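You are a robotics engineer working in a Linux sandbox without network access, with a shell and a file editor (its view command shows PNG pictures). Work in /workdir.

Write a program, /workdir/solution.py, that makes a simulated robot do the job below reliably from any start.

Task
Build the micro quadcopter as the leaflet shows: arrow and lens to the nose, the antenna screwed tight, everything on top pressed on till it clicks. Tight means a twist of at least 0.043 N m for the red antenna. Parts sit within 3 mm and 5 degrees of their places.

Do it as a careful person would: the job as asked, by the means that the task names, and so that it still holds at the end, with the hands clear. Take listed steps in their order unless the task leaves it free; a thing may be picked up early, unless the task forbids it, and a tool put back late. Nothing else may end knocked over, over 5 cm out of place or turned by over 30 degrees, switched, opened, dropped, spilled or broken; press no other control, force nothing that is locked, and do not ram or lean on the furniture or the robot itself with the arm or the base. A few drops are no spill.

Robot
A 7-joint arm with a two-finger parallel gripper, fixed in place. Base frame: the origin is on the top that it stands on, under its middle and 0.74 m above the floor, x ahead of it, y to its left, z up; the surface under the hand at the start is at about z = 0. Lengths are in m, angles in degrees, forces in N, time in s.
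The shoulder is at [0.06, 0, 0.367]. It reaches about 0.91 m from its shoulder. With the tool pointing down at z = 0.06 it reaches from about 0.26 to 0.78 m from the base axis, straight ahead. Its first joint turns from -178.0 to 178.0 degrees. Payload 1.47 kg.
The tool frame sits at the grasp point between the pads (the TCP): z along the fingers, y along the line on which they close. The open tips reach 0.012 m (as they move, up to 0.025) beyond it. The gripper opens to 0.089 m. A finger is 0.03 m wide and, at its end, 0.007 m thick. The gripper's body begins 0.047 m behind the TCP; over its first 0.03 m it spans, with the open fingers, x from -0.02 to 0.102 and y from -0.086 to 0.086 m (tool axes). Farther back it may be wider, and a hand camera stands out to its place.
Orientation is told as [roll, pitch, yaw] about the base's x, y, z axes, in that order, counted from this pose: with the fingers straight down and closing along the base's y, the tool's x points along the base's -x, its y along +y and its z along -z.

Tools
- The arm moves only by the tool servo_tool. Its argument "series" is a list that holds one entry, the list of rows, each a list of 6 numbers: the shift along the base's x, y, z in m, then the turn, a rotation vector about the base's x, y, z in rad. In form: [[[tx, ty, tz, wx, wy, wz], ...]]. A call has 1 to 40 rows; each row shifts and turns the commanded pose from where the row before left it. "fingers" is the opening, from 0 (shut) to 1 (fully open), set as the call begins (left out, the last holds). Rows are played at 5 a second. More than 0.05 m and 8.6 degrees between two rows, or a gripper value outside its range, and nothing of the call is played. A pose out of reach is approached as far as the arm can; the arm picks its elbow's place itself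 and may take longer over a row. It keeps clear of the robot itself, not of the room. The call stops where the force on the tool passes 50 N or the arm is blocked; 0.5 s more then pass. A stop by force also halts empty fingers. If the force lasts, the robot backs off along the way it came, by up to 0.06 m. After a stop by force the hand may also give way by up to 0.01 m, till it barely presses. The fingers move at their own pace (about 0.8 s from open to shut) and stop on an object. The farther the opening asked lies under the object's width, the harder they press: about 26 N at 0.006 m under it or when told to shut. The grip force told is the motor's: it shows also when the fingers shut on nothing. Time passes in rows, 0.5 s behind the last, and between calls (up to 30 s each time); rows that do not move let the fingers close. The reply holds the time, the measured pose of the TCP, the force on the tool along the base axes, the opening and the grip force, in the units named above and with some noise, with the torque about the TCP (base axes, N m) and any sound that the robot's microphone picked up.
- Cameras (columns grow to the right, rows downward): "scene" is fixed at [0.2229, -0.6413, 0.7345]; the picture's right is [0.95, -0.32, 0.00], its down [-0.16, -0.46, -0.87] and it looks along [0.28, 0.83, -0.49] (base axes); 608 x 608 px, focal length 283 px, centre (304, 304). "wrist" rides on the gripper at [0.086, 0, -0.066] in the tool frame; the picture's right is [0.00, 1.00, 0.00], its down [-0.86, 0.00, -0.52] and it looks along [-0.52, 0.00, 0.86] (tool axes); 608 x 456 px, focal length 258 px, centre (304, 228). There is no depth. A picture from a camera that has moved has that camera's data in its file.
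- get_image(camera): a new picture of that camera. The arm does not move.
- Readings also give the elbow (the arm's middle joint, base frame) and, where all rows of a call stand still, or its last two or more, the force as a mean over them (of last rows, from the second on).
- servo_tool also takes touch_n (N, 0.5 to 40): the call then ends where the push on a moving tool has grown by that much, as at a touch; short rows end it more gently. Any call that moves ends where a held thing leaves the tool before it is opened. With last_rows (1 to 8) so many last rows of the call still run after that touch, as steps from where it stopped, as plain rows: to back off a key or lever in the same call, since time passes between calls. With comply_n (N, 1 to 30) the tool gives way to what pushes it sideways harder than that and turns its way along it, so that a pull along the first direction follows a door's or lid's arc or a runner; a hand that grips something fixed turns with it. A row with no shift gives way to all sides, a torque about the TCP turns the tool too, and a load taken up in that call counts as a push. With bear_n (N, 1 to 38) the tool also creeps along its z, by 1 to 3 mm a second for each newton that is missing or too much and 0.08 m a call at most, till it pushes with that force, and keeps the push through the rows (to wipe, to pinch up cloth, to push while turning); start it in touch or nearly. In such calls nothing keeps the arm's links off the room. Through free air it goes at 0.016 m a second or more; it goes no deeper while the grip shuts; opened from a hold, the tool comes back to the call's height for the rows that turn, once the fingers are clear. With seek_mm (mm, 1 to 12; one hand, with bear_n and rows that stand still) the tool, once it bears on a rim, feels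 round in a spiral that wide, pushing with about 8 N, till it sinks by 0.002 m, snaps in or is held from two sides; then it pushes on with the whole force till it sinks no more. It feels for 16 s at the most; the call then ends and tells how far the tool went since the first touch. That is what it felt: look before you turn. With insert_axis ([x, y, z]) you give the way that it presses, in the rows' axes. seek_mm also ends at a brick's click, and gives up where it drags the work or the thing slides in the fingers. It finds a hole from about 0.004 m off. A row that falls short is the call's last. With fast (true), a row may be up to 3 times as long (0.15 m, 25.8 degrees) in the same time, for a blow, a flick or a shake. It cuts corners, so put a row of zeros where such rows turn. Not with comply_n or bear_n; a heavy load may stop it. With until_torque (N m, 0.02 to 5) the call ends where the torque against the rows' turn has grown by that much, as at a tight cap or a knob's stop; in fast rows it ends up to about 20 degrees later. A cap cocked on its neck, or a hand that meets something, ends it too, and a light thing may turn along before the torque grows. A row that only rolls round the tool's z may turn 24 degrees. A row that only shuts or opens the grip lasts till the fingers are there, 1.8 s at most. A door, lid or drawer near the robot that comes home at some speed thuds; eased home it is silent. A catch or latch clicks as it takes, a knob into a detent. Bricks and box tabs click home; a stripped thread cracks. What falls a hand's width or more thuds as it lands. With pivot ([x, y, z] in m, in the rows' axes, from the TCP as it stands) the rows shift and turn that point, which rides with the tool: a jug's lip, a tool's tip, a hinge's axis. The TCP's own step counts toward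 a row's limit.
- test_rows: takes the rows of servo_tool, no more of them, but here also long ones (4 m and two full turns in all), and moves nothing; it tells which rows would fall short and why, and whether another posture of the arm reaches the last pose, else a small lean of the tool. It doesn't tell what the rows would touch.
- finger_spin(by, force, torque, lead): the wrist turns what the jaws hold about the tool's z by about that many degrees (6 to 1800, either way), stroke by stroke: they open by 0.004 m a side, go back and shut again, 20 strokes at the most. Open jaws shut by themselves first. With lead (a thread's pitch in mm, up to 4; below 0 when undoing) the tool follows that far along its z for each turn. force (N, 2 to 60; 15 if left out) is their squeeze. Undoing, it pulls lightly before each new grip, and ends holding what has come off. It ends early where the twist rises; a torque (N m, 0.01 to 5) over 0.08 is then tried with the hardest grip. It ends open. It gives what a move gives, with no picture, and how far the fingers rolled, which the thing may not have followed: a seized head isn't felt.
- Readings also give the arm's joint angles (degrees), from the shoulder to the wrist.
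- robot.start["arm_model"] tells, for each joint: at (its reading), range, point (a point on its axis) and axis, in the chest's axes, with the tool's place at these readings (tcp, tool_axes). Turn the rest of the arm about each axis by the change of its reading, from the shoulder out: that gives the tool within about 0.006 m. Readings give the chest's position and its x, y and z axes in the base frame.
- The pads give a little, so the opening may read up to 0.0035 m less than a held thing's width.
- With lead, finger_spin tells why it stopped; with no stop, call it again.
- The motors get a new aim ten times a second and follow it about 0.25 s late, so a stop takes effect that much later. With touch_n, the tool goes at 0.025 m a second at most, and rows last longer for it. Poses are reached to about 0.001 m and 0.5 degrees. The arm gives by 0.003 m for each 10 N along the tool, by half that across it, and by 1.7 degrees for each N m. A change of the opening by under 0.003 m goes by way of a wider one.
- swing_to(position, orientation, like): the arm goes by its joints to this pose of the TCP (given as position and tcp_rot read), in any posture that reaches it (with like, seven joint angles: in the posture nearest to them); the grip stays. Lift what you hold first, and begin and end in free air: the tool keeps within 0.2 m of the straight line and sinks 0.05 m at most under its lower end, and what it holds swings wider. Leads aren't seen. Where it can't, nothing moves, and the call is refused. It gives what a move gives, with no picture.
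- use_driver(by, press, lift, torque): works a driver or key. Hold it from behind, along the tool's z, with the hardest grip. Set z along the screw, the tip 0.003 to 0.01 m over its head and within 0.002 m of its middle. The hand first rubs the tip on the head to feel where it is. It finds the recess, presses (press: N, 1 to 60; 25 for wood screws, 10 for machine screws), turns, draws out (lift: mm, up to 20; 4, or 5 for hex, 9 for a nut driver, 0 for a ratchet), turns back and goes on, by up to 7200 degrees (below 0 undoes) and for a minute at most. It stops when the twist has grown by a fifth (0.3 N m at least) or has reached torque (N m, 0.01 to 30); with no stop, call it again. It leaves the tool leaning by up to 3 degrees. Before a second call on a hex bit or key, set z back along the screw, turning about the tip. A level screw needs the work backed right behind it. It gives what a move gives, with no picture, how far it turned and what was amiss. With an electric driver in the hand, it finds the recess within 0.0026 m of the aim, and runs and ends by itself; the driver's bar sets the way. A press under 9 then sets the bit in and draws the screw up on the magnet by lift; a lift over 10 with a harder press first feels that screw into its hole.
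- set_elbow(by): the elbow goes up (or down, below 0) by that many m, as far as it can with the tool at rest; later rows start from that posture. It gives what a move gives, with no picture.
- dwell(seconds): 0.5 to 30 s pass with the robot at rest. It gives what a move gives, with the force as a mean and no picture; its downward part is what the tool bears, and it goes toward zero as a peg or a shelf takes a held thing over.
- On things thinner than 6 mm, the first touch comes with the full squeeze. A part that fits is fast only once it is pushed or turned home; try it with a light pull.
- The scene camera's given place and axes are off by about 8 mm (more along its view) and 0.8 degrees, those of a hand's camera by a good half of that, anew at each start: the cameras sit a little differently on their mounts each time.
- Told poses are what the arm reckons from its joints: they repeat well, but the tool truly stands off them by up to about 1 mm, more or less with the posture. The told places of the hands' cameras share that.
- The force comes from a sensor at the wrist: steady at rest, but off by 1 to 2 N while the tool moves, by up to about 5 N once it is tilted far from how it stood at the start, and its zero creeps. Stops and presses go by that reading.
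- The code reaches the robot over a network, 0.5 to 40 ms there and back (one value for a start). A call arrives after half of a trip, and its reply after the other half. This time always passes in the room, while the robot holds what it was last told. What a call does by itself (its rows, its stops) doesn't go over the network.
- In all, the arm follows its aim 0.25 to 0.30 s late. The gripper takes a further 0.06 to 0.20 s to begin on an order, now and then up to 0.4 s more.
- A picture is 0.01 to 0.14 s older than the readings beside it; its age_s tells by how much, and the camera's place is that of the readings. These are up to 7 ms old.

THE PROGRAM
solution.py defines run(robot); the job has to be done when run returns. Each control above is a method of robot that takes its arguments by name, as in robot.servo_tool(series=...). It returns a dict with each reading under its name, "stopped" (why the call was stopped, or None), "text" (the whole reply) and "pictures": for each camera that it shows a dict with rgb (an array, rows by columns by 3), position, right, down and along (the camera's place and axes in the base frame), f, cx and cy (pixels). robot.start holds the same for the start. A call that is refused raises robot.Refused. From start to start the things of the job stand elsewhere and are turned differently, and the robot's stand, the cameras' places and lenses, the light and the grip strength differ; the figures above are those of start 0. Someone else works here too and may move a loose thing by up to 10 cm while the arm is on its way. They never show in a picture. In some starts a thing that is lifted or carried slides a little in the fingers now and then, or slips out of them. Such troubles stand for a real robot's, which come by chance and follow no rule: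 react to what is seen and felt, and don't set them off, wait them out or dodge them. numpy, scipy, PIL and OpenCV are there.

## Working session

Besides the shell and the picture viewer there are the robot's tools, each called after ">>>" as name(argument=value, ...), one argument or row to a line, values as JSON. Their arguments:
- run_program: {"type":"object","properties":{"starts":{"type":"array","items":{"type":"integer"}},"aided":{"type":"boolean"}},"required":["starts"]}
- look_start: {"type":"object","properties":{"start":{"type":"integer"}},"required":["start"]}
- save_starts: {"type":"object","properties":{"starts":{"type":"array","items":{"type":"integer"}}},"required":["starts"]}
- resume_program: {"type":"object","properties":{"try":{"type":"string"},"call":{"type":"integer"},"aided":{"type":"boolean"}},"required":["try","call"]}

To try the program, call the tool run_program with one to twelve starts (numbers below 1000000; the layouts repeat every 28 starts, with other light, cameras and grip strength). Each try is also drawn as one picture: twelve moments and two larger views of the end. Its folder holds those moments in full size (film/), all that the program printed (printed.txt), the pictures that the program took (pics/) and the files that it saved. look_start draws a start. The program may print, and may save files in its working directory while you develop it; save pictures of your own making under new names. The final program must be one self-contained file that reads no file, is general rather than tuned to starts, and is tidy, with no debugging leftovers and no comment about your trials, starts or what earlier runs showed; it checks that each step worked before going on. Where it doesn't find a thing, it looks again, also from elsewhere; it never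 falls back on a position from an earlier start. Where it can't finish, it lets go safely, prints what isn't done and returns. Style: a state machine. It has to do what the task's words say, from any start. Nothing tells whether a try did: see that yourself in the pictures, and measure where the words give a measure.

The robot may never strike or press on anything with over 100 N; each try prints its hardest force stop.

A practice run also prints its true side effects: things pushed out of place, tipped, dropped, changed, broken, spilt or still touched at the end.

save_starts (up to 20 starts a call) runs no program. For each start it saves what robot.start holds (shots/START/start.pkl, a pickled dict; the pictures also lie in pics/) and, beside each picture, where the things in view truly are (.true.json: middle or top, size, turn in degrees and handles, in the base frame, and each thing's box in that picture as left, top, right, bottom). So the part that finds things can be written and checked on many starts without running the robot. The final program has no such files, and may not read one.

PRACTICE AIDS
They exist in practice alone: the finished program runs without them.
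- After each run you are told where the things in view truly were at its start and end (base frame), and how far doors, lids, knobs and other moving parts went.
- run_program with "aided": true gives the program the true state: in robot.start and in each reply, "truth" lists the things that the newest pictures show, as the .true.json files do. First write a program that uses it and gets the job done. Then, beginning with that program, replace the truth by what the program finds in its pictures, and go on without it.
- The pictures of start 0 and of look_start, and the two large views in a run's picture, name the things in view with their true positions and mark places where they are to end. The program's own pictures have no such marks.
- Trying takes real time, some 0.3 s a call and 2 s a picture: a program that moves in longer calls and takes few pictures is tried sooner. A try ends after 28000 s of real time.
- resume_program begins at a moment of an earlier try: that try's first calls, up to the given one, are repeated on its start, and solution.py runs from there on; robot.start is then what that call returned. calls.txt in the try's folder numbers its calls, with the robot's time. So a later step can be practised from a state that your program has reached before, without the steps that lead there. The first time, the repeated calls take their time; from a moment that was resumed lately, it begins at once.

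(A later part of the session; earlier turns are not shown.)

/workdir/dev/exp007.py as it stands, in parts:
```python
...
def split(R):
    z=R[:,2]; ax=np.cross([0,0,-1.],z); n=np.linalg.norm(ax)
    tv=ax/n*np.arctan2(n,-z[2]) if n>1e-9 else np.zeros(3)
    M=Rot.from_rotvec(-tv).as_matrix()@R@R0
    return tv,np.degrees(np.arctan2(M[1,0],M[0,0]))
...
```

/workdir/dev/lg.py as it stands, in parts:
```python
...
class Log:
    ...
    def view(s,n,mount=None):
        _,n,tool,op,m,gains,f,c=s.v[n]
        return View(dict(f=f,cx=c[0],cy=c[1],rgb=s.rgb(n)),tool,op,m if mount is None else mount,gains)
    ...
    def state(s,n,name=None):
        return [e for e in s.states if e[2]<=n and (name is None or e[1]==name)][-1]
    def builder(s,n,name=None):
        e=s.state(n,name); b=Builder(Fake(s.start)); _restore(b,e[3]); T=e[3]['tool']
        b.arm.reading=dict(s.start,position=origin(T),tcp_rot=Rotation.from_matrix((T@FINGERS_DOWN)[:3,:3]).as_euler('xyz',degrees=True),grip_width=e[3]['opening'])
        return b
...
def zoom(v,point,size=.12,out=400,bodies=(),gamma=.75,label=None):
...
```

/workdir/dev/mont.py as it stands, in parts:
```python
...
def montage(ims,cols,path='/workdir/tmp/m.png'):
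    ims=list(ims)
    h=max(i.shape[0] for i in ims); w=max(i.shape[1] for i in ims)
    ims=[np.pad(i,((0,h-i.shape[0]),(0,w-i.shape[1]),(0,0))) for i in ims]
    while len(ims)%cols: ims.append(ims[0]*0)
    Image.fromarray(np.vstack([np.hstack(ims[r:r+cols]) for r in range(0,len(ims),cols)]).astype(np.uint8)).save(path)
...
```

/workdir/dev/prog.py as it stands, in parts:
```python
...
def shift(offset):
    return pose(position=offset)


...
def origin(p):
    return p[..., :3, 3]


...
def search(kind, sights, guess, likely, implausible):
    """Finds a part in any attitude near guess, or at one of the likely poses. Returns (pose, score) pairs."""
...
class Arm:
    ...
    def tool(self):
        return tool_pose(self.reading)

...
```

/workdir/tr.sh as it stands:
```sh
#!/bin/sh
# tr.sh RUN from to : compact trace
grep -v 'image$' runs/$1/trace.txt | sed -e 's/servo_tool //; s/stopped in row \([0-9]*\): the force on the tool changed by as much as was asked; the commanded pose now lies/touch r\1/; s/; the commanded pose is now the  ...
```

```bash
cd /workdir && ./tr.sh 027_start66 0 999 170 | grep -v "^  #"
```

```text
== inspect #451 t=0 tries=2 built=9 orange propeller (408.7,225.7,48.9) tilt 69.5 yaw 97.2 score 0.66
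  discover 0.0s missing 0 frame (474.2,279.2,26.0) tilt 0.0 yaw -0.1
     orange propeller (589.0,115.4,6.1) tilt 90.3 yaw 98.2 0.74
     green propeller (707.6,87.1,0.1) tilt 0.0 yaw 128.5 0.83
     green propeller (800.1,251.6,0.1) tilt 0.0 yaw 173.1 0.76
     orange propeller (408.4,225.8,48.6) tilt 70.3 yaw 96.5 0.59
== grip #457 t=744.4 tries=2 built=9 orange propeller (408.4,225.8,48.6) tilt 70.3 yaw 96.5 score 0.59
  grip_for 27.8s None
== grip #457 t=744.4 tries=3 built=8 duct (424.1,237.2,37.0) tilt 0.0 yaw -120.1 score 0.80
  grip_for 0.6s direct=False w=58.0 open=74.0 lean=0 slant=0 heading=-3 at=[-0.   0.  29.2]
  confirm True (424.8,237.0,37.5) tilt 0.1 yaw -120.8
  hold moved 0.21 turned 1.3 score 0.71 part (424.4,237.1,77.9) tilt 0.1 yaw -119.5
== set_down #466 t=783.2 tries=3 built=8 duct (424.8,237.0,37.5) tilt 0.1 yaw -120.8 score 0.80
  hold moved 0.07 turned 0.2 score 0.71 part (275.2,340.0,43.3) tilt 0.3 yaw -90.3
== choose #473 t=792.1 tries=4 built=8 duct (275.0,339.6,18.5) tilt 0.3 yaw -89.8 score 0.80
== inspect #473 t=792.1 tries=4 built=8 orange propeller (408.4,225.8,48.6) tilt 70.3 yaw 96.5 score 0.59
  discover 0.2s missing 0 frame (474.2,279.2,26.0) tilt 0.0 yaw -0.1
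     duct (275.0,339.6,18.5) tilt 0.3 yaw -89.8 0.80
     orange propeller (265.3,319.3,36.2) tilt 78.7 yaw 112.4 0.51
  !! inspect: the orange propeller is not where it was seen
== choose #479 t=799.3 tries=5 built=8 orange propeller (408.4,225.8,48.6) tilt 70.3 yaw 96.5 score 0.59
== inspect #479 t=799.3 tries=5 built=8 orange propeller (265.3,319.3,36.2) tilt 78.7 yaw 112.4 score 0.51
== grip #485 t=807.9 tries=5 built=8 orange propeller (264.5,320.0,35.1) tilt 75.9 yaw 100.9 score 0.68
  grip_for 7.2s None
== inspect #485 t=807.9 tries=6 built=8 duct (275.0,339.4,18.0) tilt 0.0 yaw -90.2 score 0.74
== grip #497 t=832.7 tries=6 built=8 duct (275.0,339.4,18.0) tilt 0.0 yaw -90.6 score 0.73
  grip_for 0.4s direct=False w=58.0 open=74.0 lean=0 slant=0 heading=2 at=[-0.   0.  29.2]
  confirm True (275.0,339.3,18.0) tilt 0.0 yaw -90.7
  hold moved 0.35 turned 0.3 score 0.67 part (274.9,339.6,59.3) tilt 0.2 yaw -91.0
== set_down #506 t=846.0 tries=6 built=8 duct (275.0,339.3,18.0) tilt 0.0 yaw -90.7 score 0.73
  hold moved 0.28 turned 0.2 score 0.70 part (635.2,220.1,43.0) tilt 0.3 yaw -132.0
== inspect #512 t=854.6 tries=7 built=8 duct (635.3,220.3,23.1) tilt 0.3 yaw -131.9 score 0.73
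== grip #525 t=874.9 tries=7 built=8 duct (633.3,219.5,21.0) tilt 5.8 yaw -9.9 score 0.78
  grip_for 0.4s direct=True w=58.0 open=74.0 lean=6 slant=0 heading=-1 at=[ 0.   0.  29.2]
  confirm True (633.3,219.5,20.9) tilt 5.8 yaw -9.8
  hold moved 0.42 turned 0.6 score 0.76 part (634.0,216.9,61.1) tilt 5.4 yaw -10.1
== seat #535 t=887.8 tries=7 built=8 duct (633.3,219.5,20.9) tilt 5.8 yaw -9.8 score 0.78
  hold moved 0.03 turned 0.2 score 0.76 part (424.0,238.1,70.7) tilt 0.3 yaw 0.3
  frame (474.9,279.4,26.0) tilt 0.0 yaw -0.0
  pressed clicked=True height 0.9
== check #543 t=900.1 tries=7 built=8 duct (424.5,237.1,37.9) tilt 0.1 yaw -0.1 score 0.78
  on_seat True clicked=True score 0.68 off (-0.3,-0.1,0.6) tilt 0.3 yaw -0.2
== choose #544 t=900.1 tries=0 built=9 
== inspect #544 t=900.1 tries=0 built=9 orange propeller (588.5,114.9,6.1) tilt 88.5 yaw 97.6 score 0.66
== grip #550 t=907.1 tries=0 built=9 orange propeller (588.9,115.4,6.4) tilt 90.2 yaw 97.7 score 0.67
  grip_for 0.2s direct=False w=11.4 open=27.4 lean=6 slant=90 heading=-5 at=[ -0.  -22.9  22.9]
  confirm True (588.9,115.4,6.5) tilt 90.3 yaw 97.7
  hold moved 0.80 turned 0.3 score 0.65 part (587.3,112.0,44.9) tilt 90.0 yaw 97.9
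== set_down #559 t=918.0 tries=0 built=9 orange propeller (588.9,115.4,6.5) tilt 90.3 yaw 97.7 score 0.67
  hold moved 0.20 turned 1.2 score 0.55 part (634.3,224.2,47.8) tilt 40.2 yaw -169.4
== inspect #566 t=928.7 tries=1 built=9 orange propeller (634.8,223.6,22.0) tilt 40.6 yaw -168.9 score 0.67
== grip #572 t=936.7 tries=1 built=9 orange propeller (634.5,225.3,18.1) tilt 0.0 yaw -166.5 score 0.84
  grip_for 0.2s direct=True w=11.4 open=27.4 lean=0 slant=0 heading=-8 at=[-0.   0.  28.4]
  confirm True (634.5,225.3,18.1) tilt 0.0 yaw -166.6
  hold moved 0.33 turned 0.3 score 0.68 part (634.5,224.8,59.0) tilt 0.1 yaw -166.8
== seat #582 t=948.1 tries=1 built=9 orange propeller (634.5,225.3,18.1) tilt 0.0 yaw -166.6 score 0.84
  hold moved 0.49 turned 0.3 score 0.58 part (425.1,237.7,70.1) tilt 0.5 yaw 179.9
  frame (474.8,279.3,26.0) tilt 0.0 yaw -0.0
  pressed clicked=True height 0.2
== check #591 t=957.6 tries=1 built=9 orange propeller (424.8,237.1,51.5) tilt 0.1 yaw -180.0 score 0.84
  on_seat True clicked=True score 0.71 off (-0.1,0.4,0.5) tilt 0.4 yaw 0.1
== finish #592 t=957.6 tries=0 built=10 
```

```bash
cd /workdir && cat > tmp/f2.py <<'E'
import sys; sys.path.insert(0,'/workdir/dev')
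from lg import *
ims=[]
for a in sys.argv[1:]:
    name,ns=a.split(':'); L=Log(name)
    for n in map(int,ns.split(',')):
        v=L.view(n); B=L.builder(n-1)
        held=v.opening<.07 and L.state(n-1)[1] in('seat','set_down') or any(e[0]=='hold' and e[1]==n for e in L.e)
        p=origin(v.tool@shift(.015*Z)) if held or B.item is None else B.item.centre
        ims.append(zoom(v,p,.11,450,label=str(n),gamma=.6))
montage(ims,cols=4)
E
python tmp/f2.py 026_start60:600,603,607,590 027_start66:466,469,482,485,506,516,519,535
```

```text
Traceback (most recent call last):
  File "/workdir/tmp/f2.py", line 7, in <module>
    v=L.view(n); B=L.builder(n-1)
  File "/workdir/dev/lg.py", line 27, in view
    _,n,tool,op,m,gains,f,c=s.v[n]
                            ~~~^^^
KeyError: 516
```

```bash
cd /workdir && sed -i 's/        v=L.view(n); B=L.builder(n-1)/        n=min(k for k in L.v if k>=n); v=L.view(n); B=L.builder(n-1)/' tmp/f2.py && python tmp/f2.py 026_start60:600,603,607,590 027_start66:466,469,482,485,506,516,519,535
```

```text
(no output)
```

View /workdir/tmp/m.png

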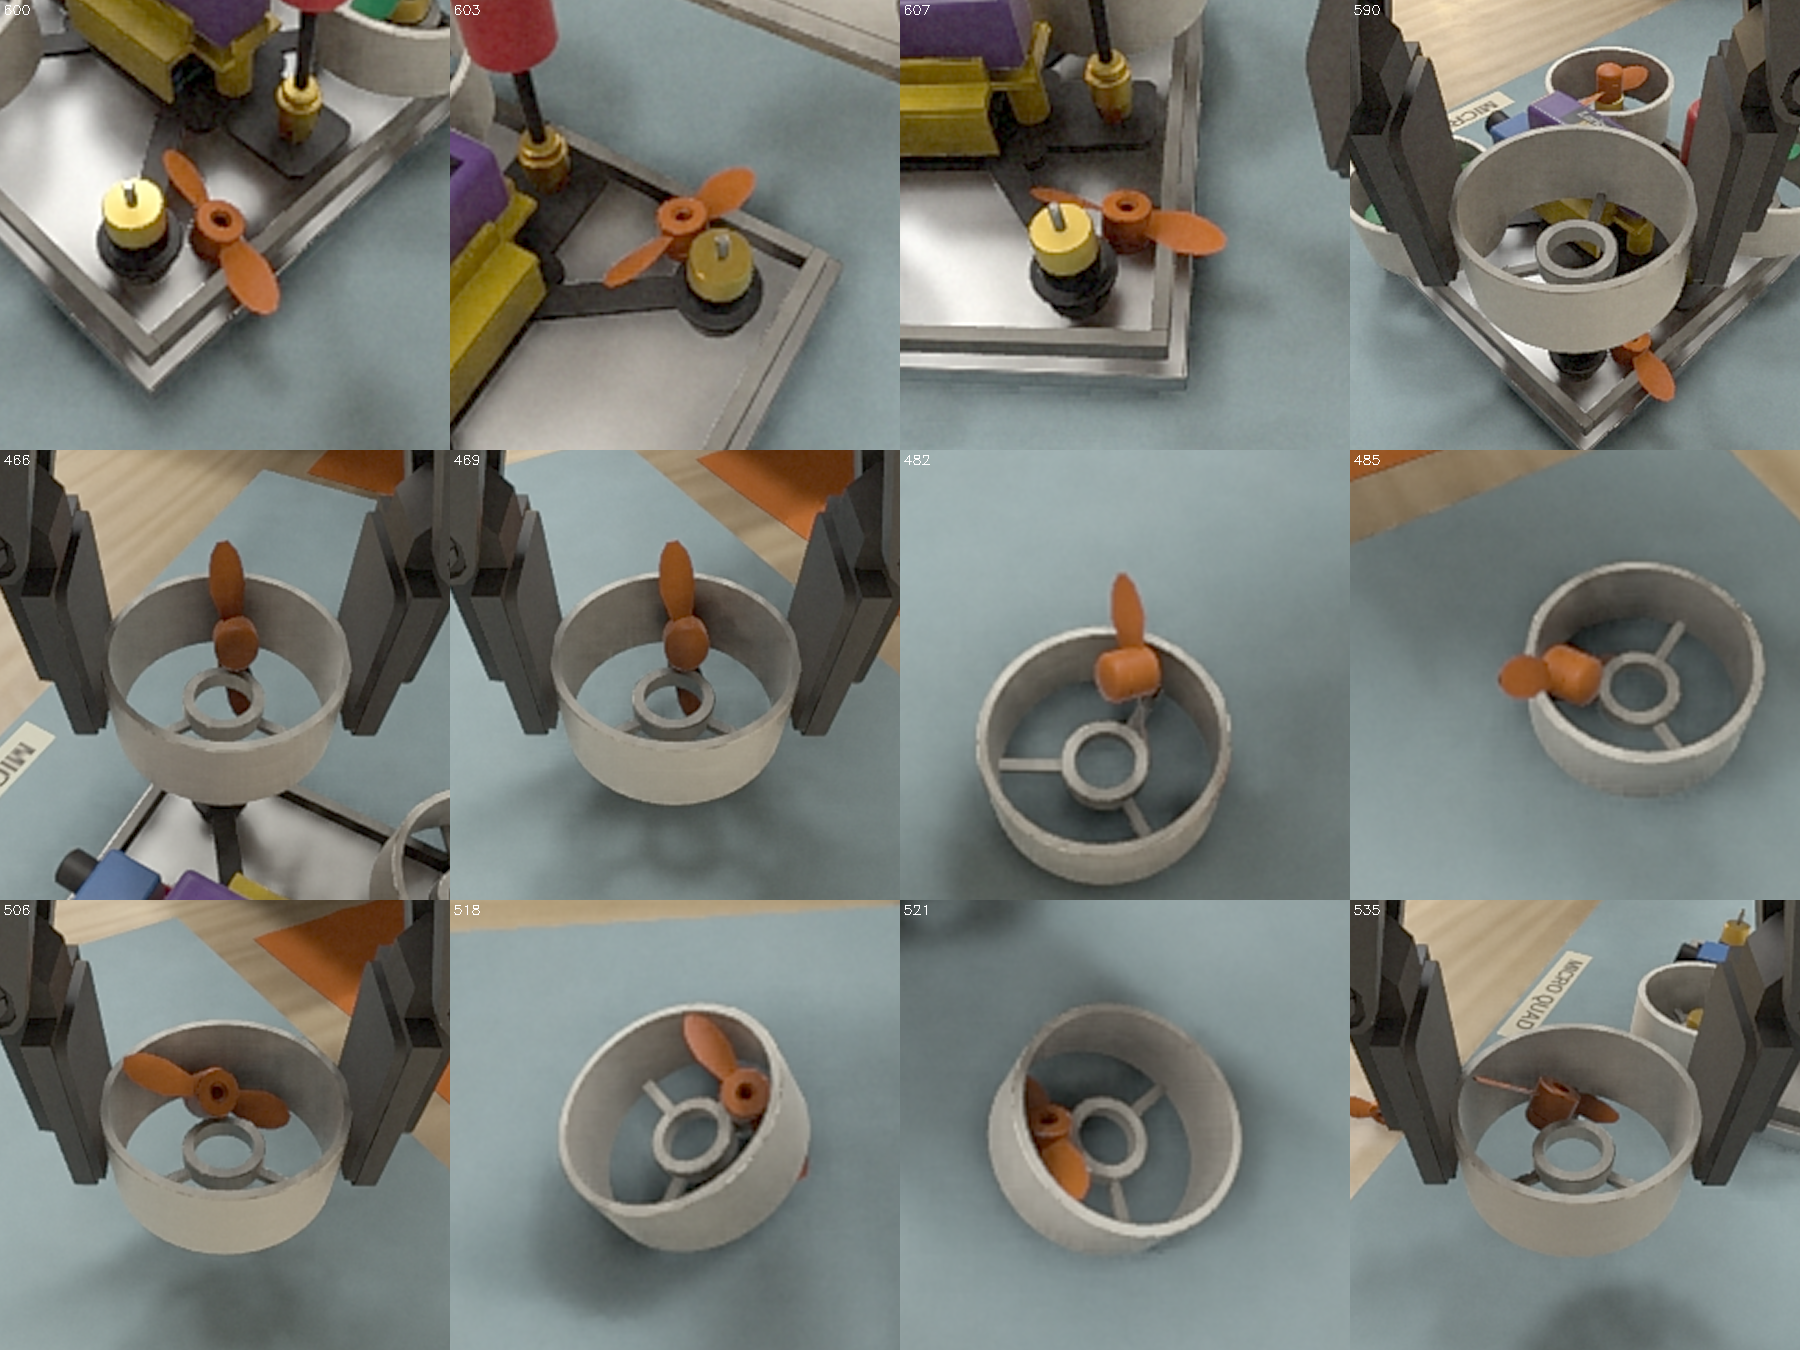

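```bash
cd /workdir && cat > tmp/w1.py <<'E'
import re,glob,collections,numpy as np
D=collections.defaultdict(list)
for f in glob.glob('/workdir/runs/02[0-7]_*/trace.txt'):
    L=open(f).read().split('\n'); kind=None
    for i,l in enumerate(L):
        if l.startswith('== grip'): kind=re.search(r'built=\d+ ([a-z ]+) \(',l).group(1); Fs=[]; wait=None
        elif l.startswith('=='): kind=None
        if not kind: continue
        m=re.search(r'F=\[(.*?)\]',l)
        if m: Fs.append(eval(m.group(1)))
        if l.startswith('  confirm'): wait=Fs[-1]
        if l.startswith('  hold moved') and wait: D[kind].append(Fs[-1][2]-wait[2])
for k,v in D.items(): print(k,len(v),np.round(np.mean(v),2),np.round(np.std(v),2),np.sort(v)[:5].round(1))
E
python tmp/w1.py
```

```text
flight controller 30 -0.28 0.34 [-0.9 -0.9 -0.8 -0.6 -0.6]
camera 23 -0.18 0.27 [-0.8 -0.6 -0.6 -0.4 -0.4]
cover 27 -0.14 0.37 [-0.9 -0.8 -0.6 -0.5 -0.5]
battery 28 -0.54 0.39 [-1.8 -1.  -1.  -0.9 -0.8]
antenna 29 -0.26 0.34 [-1.3 -1.2 -0.8 -0.6 -0.5]
duct 96 -0.18 0.23 [-0.9 -0.7 -0.7 -0.7 -0.6]
orange propeller 49 -0.1 0.41 [-2.1 -0.7 -0.6 -0.5 -0.5]
green propeller 41 -0.18 0.27 [-0.8 -0.7 -0.6 -0.6 -0.6]
```

```bash
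cd /workdir && wc -l src/*.py && cat src/a_geometry.py src/b_models.py
```

```text
   312 src/a_geometry.py
    69 src/b_models.py
   260 src/c_vision.py
   117 src/d_search.py
   156 src/e_arm.py
   149 src/f_parts.py
   330 src/g_room.py
   298 src/h_planner.py
   483 src/i_builder.py
  2174 total
"""Builds the micro quadcopter.

The wrist camera finds the frame and the parts by fitting solid models to its pictures. A planner
picks grips that clear the surroundings, and sets a part down to grip it anew where no single grip
takes it to its seat. A state machine takes the parts in the leaflet's order and checks every step.

Poses are 4x4 matrices. Lengths are in m and angles in degrees; only the models are drawn in mm.
"""
from contextlib import suppress
from dataclasses import dataclass, field, replace
from enum import Enum, auto
from functools import cached_property, lru_cache, partial
from itertools import chain, islice, product

import cv2
import numpy as np
from scipy.spatial import ConvexHull, KDTree
from scipy.spatial.transform import Rotation

cv2.setNumThreads(1)


# ---------------------------------------------------------------------------------------- geometry

MM = 0.001
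X, Y, Z = np.eye(3)
norm = np.linalg.norm


def unit(v):
    v = np.asarray(v, float)
    return v / np.maximum(norm(v, axis=-1, keepdims=True), 1e-12)


def pose(rotation=np.eye(3), position=(0, 0, 0)):
    rotation, position = np.asarray(rotation), np.asarray(position)
    result = np.zeros(np.broadcast_shapes(rotation.shape[:-2], position.shape[:-1]) + (4, 4))
    result[..., :3, :3], result[..., :3, 3], result[..., 3, 3] = rotation, position, 1
    return result


def shift(offset):
    return pose(position=offset)


def turn(axis, degrees):
    return pose(Rotation.from_rotvec(np.multiply.outer(np.radians(degrees), axis)).as_matrix())


def inverse(p):
    return np.linalg.inv(p)


def transform(p, points):
    return np.asarray(points) @ np.swapaxes(p[..., :3, :3], -1, -2) + p[..., None, :3, 3]


def origin(p):
    return p[..., :3, 3]


def difference(a, b):
    """The shift and the rotation vector (rad) that take pose a to pose b."""
    spin = Rotation.from_matrix(b[..., :3, :3] @ np.swapaxes(a[..., :3, :3], -1, -2))
    return np.concatenate([origin(b) - origin(a), spin.as_rotvec()], axis=-1)


def advance(p, step):
    """Undoes difference()."""
    spin = Rotation.from_rotvec(step[..., 3:]).as_matrix()
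    return pose(spin @ p[..., :3, :3], origin(p) + step[..., :3])


def apart(a, b):
    step = difference(a, b)
    return norm(step[..., :3], axis=-1), np.degrees(norm(step[..., 3:], axis=-1))


def angle_between(a, b):
    return np.degrees(np.arccos(np.clip((unit(a) * unit(b)).sum(-1), -1, 1)))


def align(a, b):
    """The smallest rotation that takes direction a to direction b."""
    axis = np.cross(a, b)
    if norm(axis) < 1e-9:
        axis = np.cross(a, [0.6, 0.8, 0] if abs(a[2]) > 0.5 else Z)
    return turn(unit(axis), angle_between(a, b))


def directions(count):
    """Unit vectors spread evenly over the sphere."""
    k = np.arange(count)
    height = 1 - (2 * k + 1) / count
    ring, around = np.sqrt(1 - height ** 2), k * np.pi * (3 - np.sqrt(5))
    return np.c_[ring * np.cos(around), ring * np.sin(around), height]


def grid(*axes):
    return np.stack(np.meshgrid(*axes, indexing='ij'), -1).reshape(-1, len(axes))


def ramp(value, low, high):
    return np.clip((value - low) / (high - low), 0, 1)


def box_distance(points, low, high):
    """Signed distance from points to an axis-parallel box."""
    beyond = np.maximum(np.asarray(low) - points, points - np.asarray(high))
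    return norm(np.maximum(beyond, 0), axis=-1) + np.minimum(beyond.max(-1), 0)


# ----------------------------------------------------------------------------------------- colours

CHROMA = {'yellow': (.54, .54), 'orange': (.69, .24), 'red': (.69, 0), 'purple': (0, -.35),
          'blue': (-.36, -.29), 'green': (-.44, .34), 'circuit': (-.13, .19), 'white': (.05, .04),
          'board': (-.14, 0), 'wood': (.29, .19)}
COLOURS = [*CHROMA, 'black', 'label', 'shaded']   # the last is white that takes a tint from around it
NOTHING = -1


@lru_cache
def colour_table():
    """For each colour and each coarse RGB value, how far that value is of this colour (0 to 1)."""
    rgb = grid(*[np.arange(2, 256, 4, dtype=np.float32)] * 3)
    red, green, blue = rgb.T
    level = rgb.max(1)
    chroma = np.c_[red - (green + blue) / 2, .866 * (green - blue)] / (level[:, None] + 10)
    table = []
    for name, own in CHROMA.items():
        share = np.ones(len(rgb))
        for rival, other in CHROMA.items():
            if rival != name and (name, rival) not in (('green', 'circuit'), ('blue', 'board')):
                way = np.subtract(own, other)
                share = np.minimum(share, (chroma - other) @ way / (way @ way))
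        if name == 'blue':
            share = np.minimum(share, -chroma[:, 1] / .26)
        table.append(ramp(share, .1, .7) * (ramp(level, 35, 65) if name == 'white' else 1))
    warmth, cast = chroma[:, 0], abs(chroma[:, 1] - .04 - chroma[:, 0] / 2)
    shaded = ramp(warmth, -.1, -.03) * ramp(warmth, .28, .2) * ramp(cast, .14, .07) * ramp(level, 22, 38)
    return np.array(table + [ramp(level, 85, 50), ramp(chroma[:, 1], -.13, -.04), shaded], np.float32)


def likeness(rgb, colour):
    index = np.clip(rgb, 0, 255).astype(np.int32) >> 2
    return colour_table()[colour, (index[..., 0] << 12) + (index[..., 1] << 6) + index[..., 2]]


# ------------------------------------------------------------------------------------------ solids

def prism(outline, z0, z1):
    return np.array([(x, y, z) for z in (z0, z1) for x, y in outline], float)


def box(x0, x1, y0, y1, z0, z1):
    return prism([(x0, y0), (x1, y0), (x1, y1), (x0, y1)], z0, z1)


def circle(radius, sides):
    around = np.arange(sides) * 2 * np.pi / sides
    return np.c_[np.cos(around), np.sin(around)] * radius * 2 / (1 + np.cos(np.pi / sides))


def lathe(profile, at=(0, 0), sides=16):
    return np.array([(x, y, z) for radius, z in profile for x, y in circle(radius, sides) + at])


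def cylinder(radius, z0, z1, at=(0, 0), sides=16):
    return lathe([(radius, z0), (radius, z1)], at, sides)


def tube(inner, outer, z0, z1, sides):
    a, b = circle(inner, sides), circle(outer, sides)
    return [prism([a[k - 1], a[k], b[k - 1], b[k]], z0, z1) for k in range(sides)]


def plate(half_x, half_y, corner, z0, z1):
    centres = grid([corner - half_x, half_x - corner], [corner - half_y, half_y - corner])
    return prism([c + p for c in centres for p in circle(corner, 12)], z0, z1)


def bevelled(half_x, half_y, height, bevel):
    return np.vstack([box(i - half_x, half_x - i, j - half_y, half_y - j, k, height - k)
                      for i, j, k in bevel * (1 - np.eye(3))])


def mirrored(solid, axis=X):
    return [solid, solid * (1 - 2 * axis)]


def painted(colour, *solids):
    return [(colour, solid) for solid in solids]


class Shape:
    """A body made of coloured convex solids, each given by its corners in mm."""
    SIGHTS = directions(150)
    SKETCH = 64

    def __init__(self, solids):
        self.colours = np.array([COLOURS.index(colour) for colour, _ in solids] + [NOTHING])
        self.hulls = [ConvexHull(corners * MM) for _, corners in solids]
        self.corners = np.vstack([hull.points[hull.vertices] for hull in self.hulls])
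        self.middle = (self.corners.min(0) + self.corners.max(0)) / 2
        self.radius = norm(self.corners - self.middle, axis=1).max()
        faces = [hull.equations[np.unique(hull.equations.round(6), axis=0, return_index=True)[1]]
                 for hull in self.hulls]
        self.planes = np.vstack(faces).astype(np.float32)
        self.first_plane = np.cumsum([0] + [len(f) for f in faces[:-1]])
        self.sketches = {}

    def distance(self, points):
        """A lower bound of each point's distance from the body, below zero inside it."""
        heights = self.planes[:, :3] @ points.T.astype(np.float32) + self.planes[:, 3:]
        return np.maximum.reduceat(heights, self.first_plane).min(0)

    def cast(self, eye, rays):
        """The solid that each ray meets first (-1 for none), and after how many ray lengths."""
        slope = rays.astype(np.float32) @ self.planes[:, :3].T
        height = (self.planes[:, :3] @ eye + self.planes[:, 3]).astype(np.float32)
        reach = -height / np.where(slope == 0, 1e-12, slope)
        enter = np.maximum.reduceat(np.where(slope < 0, reach, -1), self.first_plane, axis=1)
        leave = np.minimum.reduceat(np.where(slope < 0, np.inf, reach), self.first_plane, axis=1)
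        enter = np.where((enter < leave) & (enter > 0), enter, np.inf)
        depth = enter.min(1)
        return np.where(np.isfinite(depth), enter.argmin(1), -1), depth

    @cached_property
    def edges(self):
        """Points along all edges, shuffled: place, direction, both face normals and the solid."""
        rows, chance = [], np.random.default_rng(0)
        for index, hull in enumerate(self.hulls):
            face, corner = np.nonzero(hull.neighbors > np.arange(len(hull.simplices))[:, None])
            a, b = (hull.points[hull.simplices[face, (corner + k) % 3]] for k in (1, 2))
            left, right = hull.equations[face, :3], hull.equations[hull.neighbors[face, corner], :3]
            count = (norm(b - a, axis=1) / MM + chance.random(len(a))).astype(int)
            count[((left * right).sum(1) > .9999) | (self.colours[index] == COLOURS.index('label'))] = 0
            k = np.repeat(np.arange(len(a)), count)
            along = (np.arange(len(k)) - (np.cumsum(count) - count)[k] + .5) / count[k]
            rows.append(np.c_[a[k] + along[:, None] * (b - a)[k], unit(b - a)[k], left[k], right[k],
                              np.full(len(k), index)])
        rows = chance.permutation(np.vstack(rows))
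        return (*np.split(rows[:, :12], 4, axis=1), rows[:, 12].astype(int))

    @cached_property
    def surface(self):
        """Points on the outer faces, shuffled: place, normal and the solid."""
        rows, chance = [], np.random.default_rng(0)
        for index, hull in enumerate(self.hulls):
            a, b, c = np.swapaxes(hull.points[hull.simplices], 0, 1)
            area = norm(np.cross(b - a, c - a), axis=1)
            k = chance.choice(len(a), int(hull.area / (1.5 * MM) ** 2) + 1, p=area / area.sum())
            u, v = np.sort(chance.random((2, len(k), 1)), axis=0)
            rows.append(np.c_[a[k] * u + b[k] * (v - u) + c[k] * (1 - v), hull.equations[k, :3],
                              np.full(len(k), index)])
        rows = chance.permutation(np.vstack(rows))
        rows = rows[self.distance(rows[:, :3] + rows[:, 3:6] * .05 * MM) > 0]
        return rows[:, :3], rows[:, 3:6], rows[:, 6].astype(int)

    @cached_property
    def cloud(self):
        """Points that cover the body about 2.5 mm apart, to test it against other bodies."""
        points = np.vstack([self.corners, self.edges[0], self.surface[0]])
        return points[np.unique((points / (2.5 * MM)).round(), axis=0, return_index=True)[1]]

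    def patch(self, colour):
        place, _, solid = self.surface
        return place[self.colours[solid] == COLOURS.index(colour)]

    def balanced(self, solids, count):
        """Picks among points on the given solids so that small patches of colour are not lost."""
        colours = self.colours[solids]
        rank = np.zeros(len(colours))
        for colour in np.unique(colours):
            total = (colours == colour).sum()
            rank[colours == colour] = np.arange(total) / np.sqrt(total)
        return np.argsort(rank)[:count]

    def outline(self, eye, count):
        """Edges seen from eye. A row: place, normal across the sight, colours inside and outside."""
        place, direction, left, right, solid = self.edges
        rays = place - eye
        facing = ((left * rays).sum(1) < 0).astype(int) + ((right * rays).sum(1) < 0)
        crease = (facing == 2) & ((left * right).sum(1) < .3)
        k = np.nonzero(((facing == 1) | crease) & (abs((direction * unit(rays)).sum(1)) < .95))[0]
        k = k[self.balanced(solid[k], 3 * count)]
        normal = unit(np.cross(direction[k], rays[k]))
        normal *= np.where((normal * (left[k] + right[k])).sum(1) < 0, -1, 1)[:, None]
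        probes = rays[k] + np.multiply.outer([-.15 * MM, -.7 * MM, .7 * MM], normal)
        hit, depth = (a.reshape(3, -1) for a in self.cast(eye, probes.reshape(-1, 3)))
        inside, outside = self.colours[solid[k]], self.colours[hit[2]]
        stepped = (depth[2] - 1) * norm(rays[k], axis=1) > 3 * MM
        shown = np.where(crease[k], hit[2] == solid[k], (inside != outside) | stepped)
        shown &= (hit[0] == solid[k]) & (self.colours[hit[1]] == inside)
        return np.c_[place[k], normal, inside, outside][shown][:count]

    def patches(self, eye, count):
        """Surface seen from eye. A row: place and colour."""
        place, normal, solid = self.surface
        k = np.nonzero((normal * unit(eye - place)).sum(1) > np.modf(place.sum(1) * 1e5)[0] ** 2)[0]
        k = k[self.balanced(solid[k], 2 * count)]
        k = k[self.cast(eye, place[k] - eye)[0] == solid[k]][:count]
        return np.c_[place[k], self.colours[solid[k]]]

    def sketch(self, eyes):
        """Outlines and patches for many eyes at once, from the nearest of a fixed set of sights."""
        nearest = ((eyes - self.middle) @ self.SIGHTS.T).argmax(1)
        for k in set(nearest) - set(self.sketches):
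            eye = self.middle + .18 * self.SIGHTS[k]
            self.sketches[k] = [np.resize(rows, (self.SKETCH, rows.shape[1])).astype(np.float32)
                                for rows in (self.outline(eye, self.SKETCH), self.patches(eye, self.SKETCH))]
        return [np.array(rows) for rows in zip(*[self.sketches[k] for k in nearest])]


# ------------------------------------------------------------------------------------------ models
# A part's origin is the middle of its underside. The frame's nose is at -y, its tail at +y.

MOTORS = grid([-50, 50], [-42, 42])


def jig_shape():
    """The rim of the frame's nest, and the pin on the board."""
    return painted('black', *mirrored(box(63.5, 68, -65, 65, 0, 8)), *mirrored(box(-68, 68, 60.5, 65, 0, 8), Y),
                   cylinder(4, -8, 0, (-123, 112)))


def frame_shape(zp=11.1, tp=2.5, zg=17.4, zm=25.3, bx=17.9, by=30.4, tx=11.9, ty=58, cx=11.1, cl=10.2, cy=-46.4, cw=1.2, cz=15.8, aw=3.7, ax=8, ay=12.2, rp=10.3, rm=6.7, sy=47, sr=3, sz=22.1, hr=3.9, hz=17.5, rs=1.2, zs=32.2):
    solids = painted('black', plate(bx, by, 5, zp - tp, zp), plate(tx, ty, 4, zp - tp, zp))
    for motor in MOTORS:
        root = np.sign(motor) * (ax, ay)
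        side = unit(motor - root)[::-1] * (aw, -aw)
        arm = prism([root + side, root - side, motor - side, motor + side], zp - tp, zp)
        solids += painted('black', arm, cylinder(rp, zp - tp, zp, motor), cylinder(rm, 0, zg, motor))
        solids += painted('yellow', cylinder(rm, zg, zm, motor))
        solids += painted('white', cylinder(rs, zm, zs, motor, 6),
                          cylinder(.8, zp, 20.6, np.sign(motor) * 12.75, 6))
    walls = mirrored(box(cx - cw, cx, -cl, cl, zp, cz)) + mirrored(box(-cx, cx, cl - cw, cl, zp, cz), Y)
    solids += painted('red', *[wall + cy * Y for wall in walls])
    solids += painted('white', *mirrored(cylinder(2, zp, 24, (0, 24.5), 8), Y))
    solids += painted('yellow', cylinder(sr, hz, sz, (0, sy), 12), cylinder(hr, zp, hz, (0, sy), 12))
    return solids


def controller_shape(h=16.3, z0=3, z1=5, g=12.8, gr=3, gz=7.3, c=7.9, cz=13.6, tb=6.5, ty=5.3, ta=7.5, k0=11.6, k1=15.8, ky=3.8, kz=7.9):
    grommets = [cylinder(gr, 0, gz, at, 12) for at in grid([-g, g], [-g, g])]
    arrow = prism([(-tb, ty), (tb, ty), (0, -ta)], cz, cz + .2)
    return (painted('circuit', plate(h, h, 3, z0, z1)) + painted('blue', *grommets)
            + painted('black', box(-c, c, -c, c, z1, cz))
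            + painted('white', arrow, *mirrored(box(k0, k1, -ky, ky, z1, kz))))


def camera_shape(h=9.3, hy=8.3, z=19.2, b=0.7, r=5.4, l=18.2, lz=12.3):
    lens = cylinder(r, -l, -hy, (0, lz))[:, [0, 2, 1]]
    return painted('blue', bevelled(h, hy, z, b)) + painted('black', lens)


def cover_shape(hx=19.2, hy=20.5, z0=17.8, z1=19.5, tx=10.9, ty=31.4, s0=17.8, sy=19.8, sz=4.1, r=4.4, py=24.6, r0=9.2, r1=10.9, ry=20, rz=25.2, e0=29.8, e1=31.4, ex=5.7, ez=23.2):
    return painted('yellow', box(-hx, hx, -hy, hy, z0, z1), box(-tx, tx, -ty, ty, z0, z1),
                   *mirrored(box(s0, hx, -sy, sy, sz, z0)), *mirrored(box(r0, r1, -ry, ry, z1, rz)),
                   *mirrored(cylinder(r, 0, z0, (0, py), 12), Y), *mirrored(box(-ex, ex, e0, e1, z1, ez), Y))


def battery_shape(hx=8.3, hy=28.6, z=19.2, b=1.3, lx=5.4, l0=-13, l1=22.8):
    return painted('purple', bevelled(hx, hy, z, b)) + painted('label', box(-lx, lx, l0, l1, z, z + .1))


def antenna_shape(r=8.7, z0=41.1, z1=59.2, b=0.9, sr=1.6, nr=5, nz=8.5, cr=3.6, cz=11):
    return (painted('red', lathe([(r - b, z0), (r, z0 + b), (r, z1 - b), (r - b, z1)]))
            + painted('black', cylinder(sr, cz, z0, sides=8))
            + painted('yellow', cylinder(nr, 0, nz, sides=12), cylinder(cr, nz, cz, sides=12)))


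def duct_shape(r1=29, r0=26.8, z=21.8, h0=7.8, h1=10.6, hz=5.8, sw=1.3, sz=2.4):
    spokes = transform(turn(Z, [0, 120, 240]), box(-sw, sw, h1 - .5, r0 + .5, 0, sz))
    return painted('shaded', *tube(r0, r1, 0, z, 24), *tube(h0, h1, 0, hz, 12), *spokes)


def propeller_shape(colour='orange', hand=1, r=5.7, z=12.5, z1=11.2, r1=3.9, bc=15, bl=9.6, bw=4.8, bz=3.6, pitch=23):
    blade = transform(turn(X, hand * pitch), prism(circle(1, 16) * (bl, bw), -.3, .3)) + (bc, 0, bz)
    return (painted(colour, lathe([(r, 0), (r, z1), (r1, z)]), blade, blade * (-1, -1, 1))
            + painted('black', cylinder(1.8, -.1, 0, sides=8)))
```

```bash
cd /workdir && cat src/e_arm.py src/f_parts.py
```

```text
# --------------------------------------------------------------------------------------------- arm

def tool_pose(reading):
    rotation = Rotation.from_euler('xyz', reading['tcp_rot'], degrees=True)
    return pose(rotation.as_matrix(), reading['position']) @ FINGERS_DOWN


def camera_pose(picture):
    rotation = Rotation.from_matrix(np.transpose([picture['right'], picture['down'], picture['along']]))
    return pose(rotation.as_matrix(), picture['position'])


class Kinematics:
    """The arm's geometry, for many postures at once."""
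    # The joint ranges that keep off the stops, and off the stretched elbow and wrist: at rest, and in passing.
    EASY = np.array([[-165, 165], [-100, 105], [-60, 60], [31, 170], [-130, 130], [7, 165], [-160, 160]])
    PASSING = np.array([[-170, 170], [-105, 110], [-60, 60], [28, 174], [-140, 140], [3, 170], [-172, 172]])

    def __init__(self, start):
        model, chest = start['arm_model'], pose(np.transpose(start['chest axes']), start['chest position'])
        self.joints, self.tool = np.array(model['at']), tool_pose(start)
        self.points, self.axes = transform(chest, model['point']), unit(model['axis'] @ chest[:3, :3].T)

    def forward(self, joints):
        """The tool's pose, and a point on each joint's axis with that axis."""
        moved, points, axes = pose(position=np.zeros((len(joints), 3))), [], []
        for point, axis, angles in zip(self.points, self.axes, (joints - self.joints).T):
            points.append(transform(moved, point[None])[:, 0])
            axes.append(moved[:, :3, :3] @ axis)
            moved = moved @ shift(point) @ turn(axis, angles) @ shift(-point)
        return moved @ self.tool, np.stack(points, 1), np.stack(axes, 1)

    def solve(self, tools, limits=EASY):
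        """Joint angles for each tool pose, with the elbow up, and whether they reach it within the limits."""
        wrists = origin(tools) - .2 * tools[:, :3, 2] - self.points[0]
        joints = np.tile([0., 10, 0, 100, 0, 70, 0], (len(tools), 1))
        joints[:, 0] = np.degrees(np.arctan2(wrists[:, 1], wrists[:, 0]))
        twist = inverse(self.forward(joints)[0]) @ tools
        joints[:, 6] = np.degrees(np.arctan2(twist[:, 1, 0] - twist[:, 0, 1], twist[:, 0, 0] + twist[:, 1, 1]))
        for _ in range(16):
            reached, points, axes = self.forward(joints)
            error = difference(reached, tools) * (1, 1, 1, .3, .3, .3)
            jacobian = np.concatenate([np.cross(axes, origin(reached)[:, None] - points), .3 * axes], -1)
            damped = np.swapaxes(jacobian, 1, 2) @ jacobian + 1e-4 * np.eye(6)
            step = np.degrees(jacobian @ np.linalg.solve(damped, error[..., None]))[..., 0]
            joints += step / np.maximum(abs(step).max(1, keepdims=True) / 25, 1)
        joints[:, 6] = (joints[:, 6] + 180) % 360 - 180
        inside = ((joints > limits[:, 0]) & (joints < limits[:, 1])).all(1)
        return joints, inside & (norm(error, axis=1) < MM)


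class Arm:
    """The robot's controls in terms of poses."""

    def __init__(self, robot):
        self.robot, self.reading, self.kinematics = robot, robot.start, Kinematics(robot.start)
        self.mount = self.told_mount = inverse(self.tool) @ camera_pose(robot.start['pictures']['wrist'])
        self.gains = 1
        self.aim = self.tool    # where the rows so far have led: the measured pose without its scatter
        self.snaps = 0          # how many catches were heard taking hold
        self.pops = []          # where the tool was each time that one was heard letting go

    @property
    def tool(self):
        return tool_pose(self.reading)

    @property
    def opening(self):
        return float(np.clip(self.reading['grip_width'], 0, FULL_OPENING))

    @property
    def force(self):
        return np.array(self.reading['force'])

    @property
    def contortion(self):
        """By how many degrees a joint has drifted from the posture that the plans reckon with."""
        return abs(self.reading['joint angles'] - self.kinematics.solve(self.tool[None])[0][0]).max()

    def listen(self, reply):
        sounds = str(reply.get('heard'))
        self.snaps += sounds.count('snap')
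        self.pops += [origin(self.tool)] * sounds.count('pop')
        return reply

    def look(self):
        picture = self.listen(self.robot.get_image(camera='wrist'))['pictures']['wrist']
        tool = pose((camera_pose(picture) @ inverse(self.told_mount))[:3, :3], origin(self.tool))
        return View(picture, tool, self.opening, self.mount, self.gains)

    def balance_white(self, frame):
        """Sets the gains that give the board around the frame its usual colour."""
        self.gains = 1
        view = self.look()
        points = transform(frame, grid(np.linspace(-.25, .25, 40), np.linspace(-.11, .11, 20), [-.008]))
        rgb = view.sample(view.project(points))[view.shows(points)] + 1
        self.gains = np.array([.85, 1, 1]) / np.median(rgb / rgb[:, 1:2], axis=0)

    @staticmethod
    def rows(poses, stride=.04):
        """The rows that lead through these poses."""
        steps = difference(poses[:-1], poses[1:])
        counts = np.maximum(norm(steps[:, :3], axis=1) / stride, np.degrees(norm(steps[:, 3:], axis=1)) / 8)
        counts = counts.astype(int) + 1
        return np.repeat(steps / counts[:, None], counts, axis=0)

    def objection(self, poses):
        """What the robot itself has against a way that begins at the tool and leads through these poses."""
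        rows = difference(np.array([self.aim, *poses[:-1]]), np.array(poses))
        return self.robot.test_rows(series=[rows.tolist()]).get('would fall short')

    def play(self, rows, **options):
        """Returns why the rows were stopped, or None."""
        for first in range(0, len(rows), 40):
            self.reading = self.robot.servo_tool(series=[rows[first:first + 40].tolist()], **options)
            if self.listen(self.reading)['stopped']:
                self.aim = self.tool
                return self.reading['stopped']
        return None

    def follow(self, poses, stride=.04, **options):
        """Moves freely through the poses. Returns why that was stopped, or None."""
        stopped = self.play(self.rows(np.array([self.aim, *poses]), stride), **options)
        if not stopped:
            off, turned = apart(poses[-1], self.tool)
            drift = difference(poses[-1], self.tool) * (.3 if off < .003 and turned < 2 else 1)
            self.aim = advance(poses[-1], drift)
        return stopped

    def urge(self, offset):
        """Shifts the aim by one short step, against something that may hold the tool back."""
        self.aim = shift(offset) @ self.aim
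        self.play(np.r_[offset, 0, 0, 0][None])

    def set_opening(self, opening):
        self.play(np.zeros((1, 6)), fingers=float(np.clip(opening / FULL_OPENING, 0, 1)))

    def raise_elbow(self):
        with suppress(self.robot.Refused):
            self.reading = self.listen(self.robot.set_elbow(by=.3))
            self.aim = self.tool

    def swing(self, tool):
        joints = self.kinematics.solve(tool[None])[0][0]
        angles = Rotation.from_matrix((tool @ FINGERS_DOWN)[:3, :3]).as_euler('xyz', degrees=True)
        self.reading = self.listen(self.robot.swing_to(position=origin(tool).tolist(), orientation=angles.tolist(),
                                                       like=joints.tolist()))
        self.aim = self.tool

    def spin(self, degrees, **options):
        """Returns why the turning was stopped, or None."""
        self.reading = self.listen(self.robot.finger_spin(by=degrees, **options))
        self.aim = self.tool
        return self.reading['stopped']


# ------------------------------------------------------------------------------------------- parts

MATCH = .4


class Pinch:
    """The ways to close the fingers along an axis on one point of a part (mm), the tips up to depth past it."""

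    def __init__(self, axes, point, width, depth, cost=0.):
        self.width = width * MM
        side, sink = grid([0, -6, 6, -10, 10, -12.5, 12.5], np.unique([2, depth / 2 + 1, depth])).T
        pads = shift(np.c_[side * MM, 0 * side, sink * MM - fingertip(self.width)])
        aims = [shift(np.multiply(point, MM)) @ align(Y, axis) @ turn(Y, np.arange(0, 360, 10)) for axis in axes]
        self.tools = (np.concatenate(aims)[:, None] @ pads).reshape(-1, 4, 4)
        self.costs = np.resize(cost + .8 * (side / 12) ** 2 + .2 * (depth - sink), len(self.tools))


def level_axes(step):
    return turn(Z, np.arange(0, 360, step))[:, :3, 0]


class Joint(Enum):
    """How a part is held on the build."""
    PINS = auto()
    CATCH = auto()
    THREAD = auto()


@dataclass(eq=False)
class Kind:
    name: str
    shape: Shape
    colour: str       # the colour to look for
    pinches: list
    rests: list       # its own directions that may point up while it lies flat
    spins: range      # turns about its own z to try in a search
    symmetry: int     # how many turns about its own z leave it the same
    lead: float       # how far above its seat it first meets the build
    balance: float    # the height of its centre of mass
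    joint: Joint = Joint.CATCH
    push: float = 22  # the most that it may be pressed with (N)
    rim: float = 0    # the radius of its rim, if it is a ring

    @property
    def alike(self):
        return turn(Z, np.arange(self.symmetry) * 360 / self.symmetry)

    def in_doubt(self, fits):
        """Whether the best of the fits is weak, or has a close rival in another attitude."""
        (best, top), rivals = fits[0], fits[1:]
        return top < MATCH + .1 or any(score > top - .06 and apart(best @ self.alike, rival)[1].min() > 25
                                       for rival, score in rivals)


def controller_kind():
    pinches = [Pinch(level_axes(90), (0, 0, 4), 32.6, 2.5),
               *[Pinch([X, -X], (0, y, 4), 32.6, 2.5, cost=1) for y in (-9, 9)],
               *[Pinch([Y, -Y], (x, 0, 4), 32.6, 2.5, cost=1) for x in (-9, 9)]]
    return Kind('flight controller', Shape(controller_shape()), 'circuit', pinches, rests=[Z, -Z],
                spins=range(0, 90, 30), symmetry=1, lead=.0096, balance=.0062, joint=Joint.PINS, push=10)


def camera_kind():
    pinches = [Pinch([X, -X], (0, 0, 12), 18.6, 5),
               Pinch([Y, -Y], (0, -5, 12.3), 26.5, 5, cost=1),
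               Pinch([Z, -Z], (0, 0, 9.6), 19.2, 5, cost=1)]
    return Kind('camera', Shape(camera_shape()), 'blue', pinches, rests=[Z, -Z, X, -X, -Y],
                spins=range(0, 90, 30), symmetry=1, lead=.005, balance=.0098)


def cover_kind():
    pinches = [Pinch([X, -X], (0, 0, 15), 38.4, 8),
               Pinch([Y, -Y], (0, 0, 20.5), 62.8, 6, cost=1),
               *[Pinch([X, -X], (0, y, 16), 38.4, 2, cost=1.5) for y in (-14, 14)]]
    return Kind('cover', Shape(cover_shape()), 'yellow', pinches, rests=[Z, -Z, X, -X],
                spins=range(0, 180, 30), symmetry=2, lead=.013, balance=.015)


def battery_kind():
    pinches = [Pinch([X, -X], (0, 0, 13), 16.6, 5),
               Pinch([Y, -Y], (0, 0, 11), 57.2, 5, cost=.7),
               Pinch([Z, -Z], (0, 0, 9.6), 19.2, 5, cost=1)]
    return Kind('battery', Shape(battery_shape()), 'purple', pinches, rests=[Z, -Z, X, -X],
                spins=range(0, 180, 30), symmetry=1, lead=.006, balance=.0096, push=5)


def antenna_kind():
    return Kind('antenna', Shape(antenna_shape()), 'red', [Pinch(level_axes(15), (0, 0, 50), 17.4, 7)], rests=[Z],
                spins=range(1), symmetry=24, lead=.007, balance=.04, joint=Joint.THREAD)


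def duct_kind():
    return Kind('duct', Shape(duct_shape()), 'shaded', [Pinch(level_axes(15), (0, 0, 16), 58, 8)], rests=[Z, -Z],
                spins=range(0, 120, 30), symmetry=3, lead=.021, balance=.0095, rim=.028)


def propeller_kind(colour, sense):
    pinches = [Pinch([Y, -Y], (0, 0, 7.5), 11.4, 4),
               Pinch([Y, -Y], (0, 0, 3.5), 11.4, 2, cost=1),
               Pinch(level_axes(60)[[1, 2, 4, 5]], (0, 0, 10.2), 11.4, 2, cost=2.5),
               Pinch([X, -X], (0, 0, 3.6), 49.2, 4, cost=3),
               Pinch([Z, -Z], (0, 0, 6.2), 12.5, 3, cost=3),
               Pinch(level_axes(30)[[0, 1, 5, 6, 7, 11]], (0, 0, 10.4), 11.4, 2, cost=5)]
    return Kind(f'{colour} propeller', Shape(propeller_shape(colour, sense)), colour, pinches, rests=[Z, -Z, Y, -Y],
                spins=range(0, 180, 30), symmetry=2, lead=.007, balance=.0055)


@lru_cache
def leaflet_steps():
    """The leaflet's steps in order: what goes on, and its seat on the frame (mm)."""
    duct, orange, green = duct_kind(), propeller_kind('orange', 1), propeller_kind('green', -1)
    steps = [(controller_kind(), (0, 0, 11)),
             (camera_kind(), (0, -46.5, 11)),
             (cover_kind(), (0, 0, 11)),
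             (battery_kind(), (0, 0, 30.5)),
             (antenna_kind(), (0, 47, 16)),
             *[(duct, (x, y, 11)) for x, y in MOTORS],
             *[(orange if x * y > 0 else green, (x, y, 25.3)) for x, y in MOTORS]]
    return [Step(kind, shift(np.multiply(seat, MM))) for kind, seat in steps]


@dataclass(eq=False)
class Step:
    kind: Kind
    seat: np.ndarray

    @property
    def seats(self):
        return self.seat @ self.kind.alike


@dataclass(eq=False)
class Item:
    """A part where it was last seen, with how well it matched and whether that was from near by."""
    kind: Kind
    pose: np.ndarray
    score: float = 1
    near: bool = True
    trouble: float = 0

    @property
    def centre(self):
        return origin(self.pose @ shift(self.kind.shape.middle))

    @property
    def cloud(self):
        return transform(self.pose, self.kind.shape.cloud)
```

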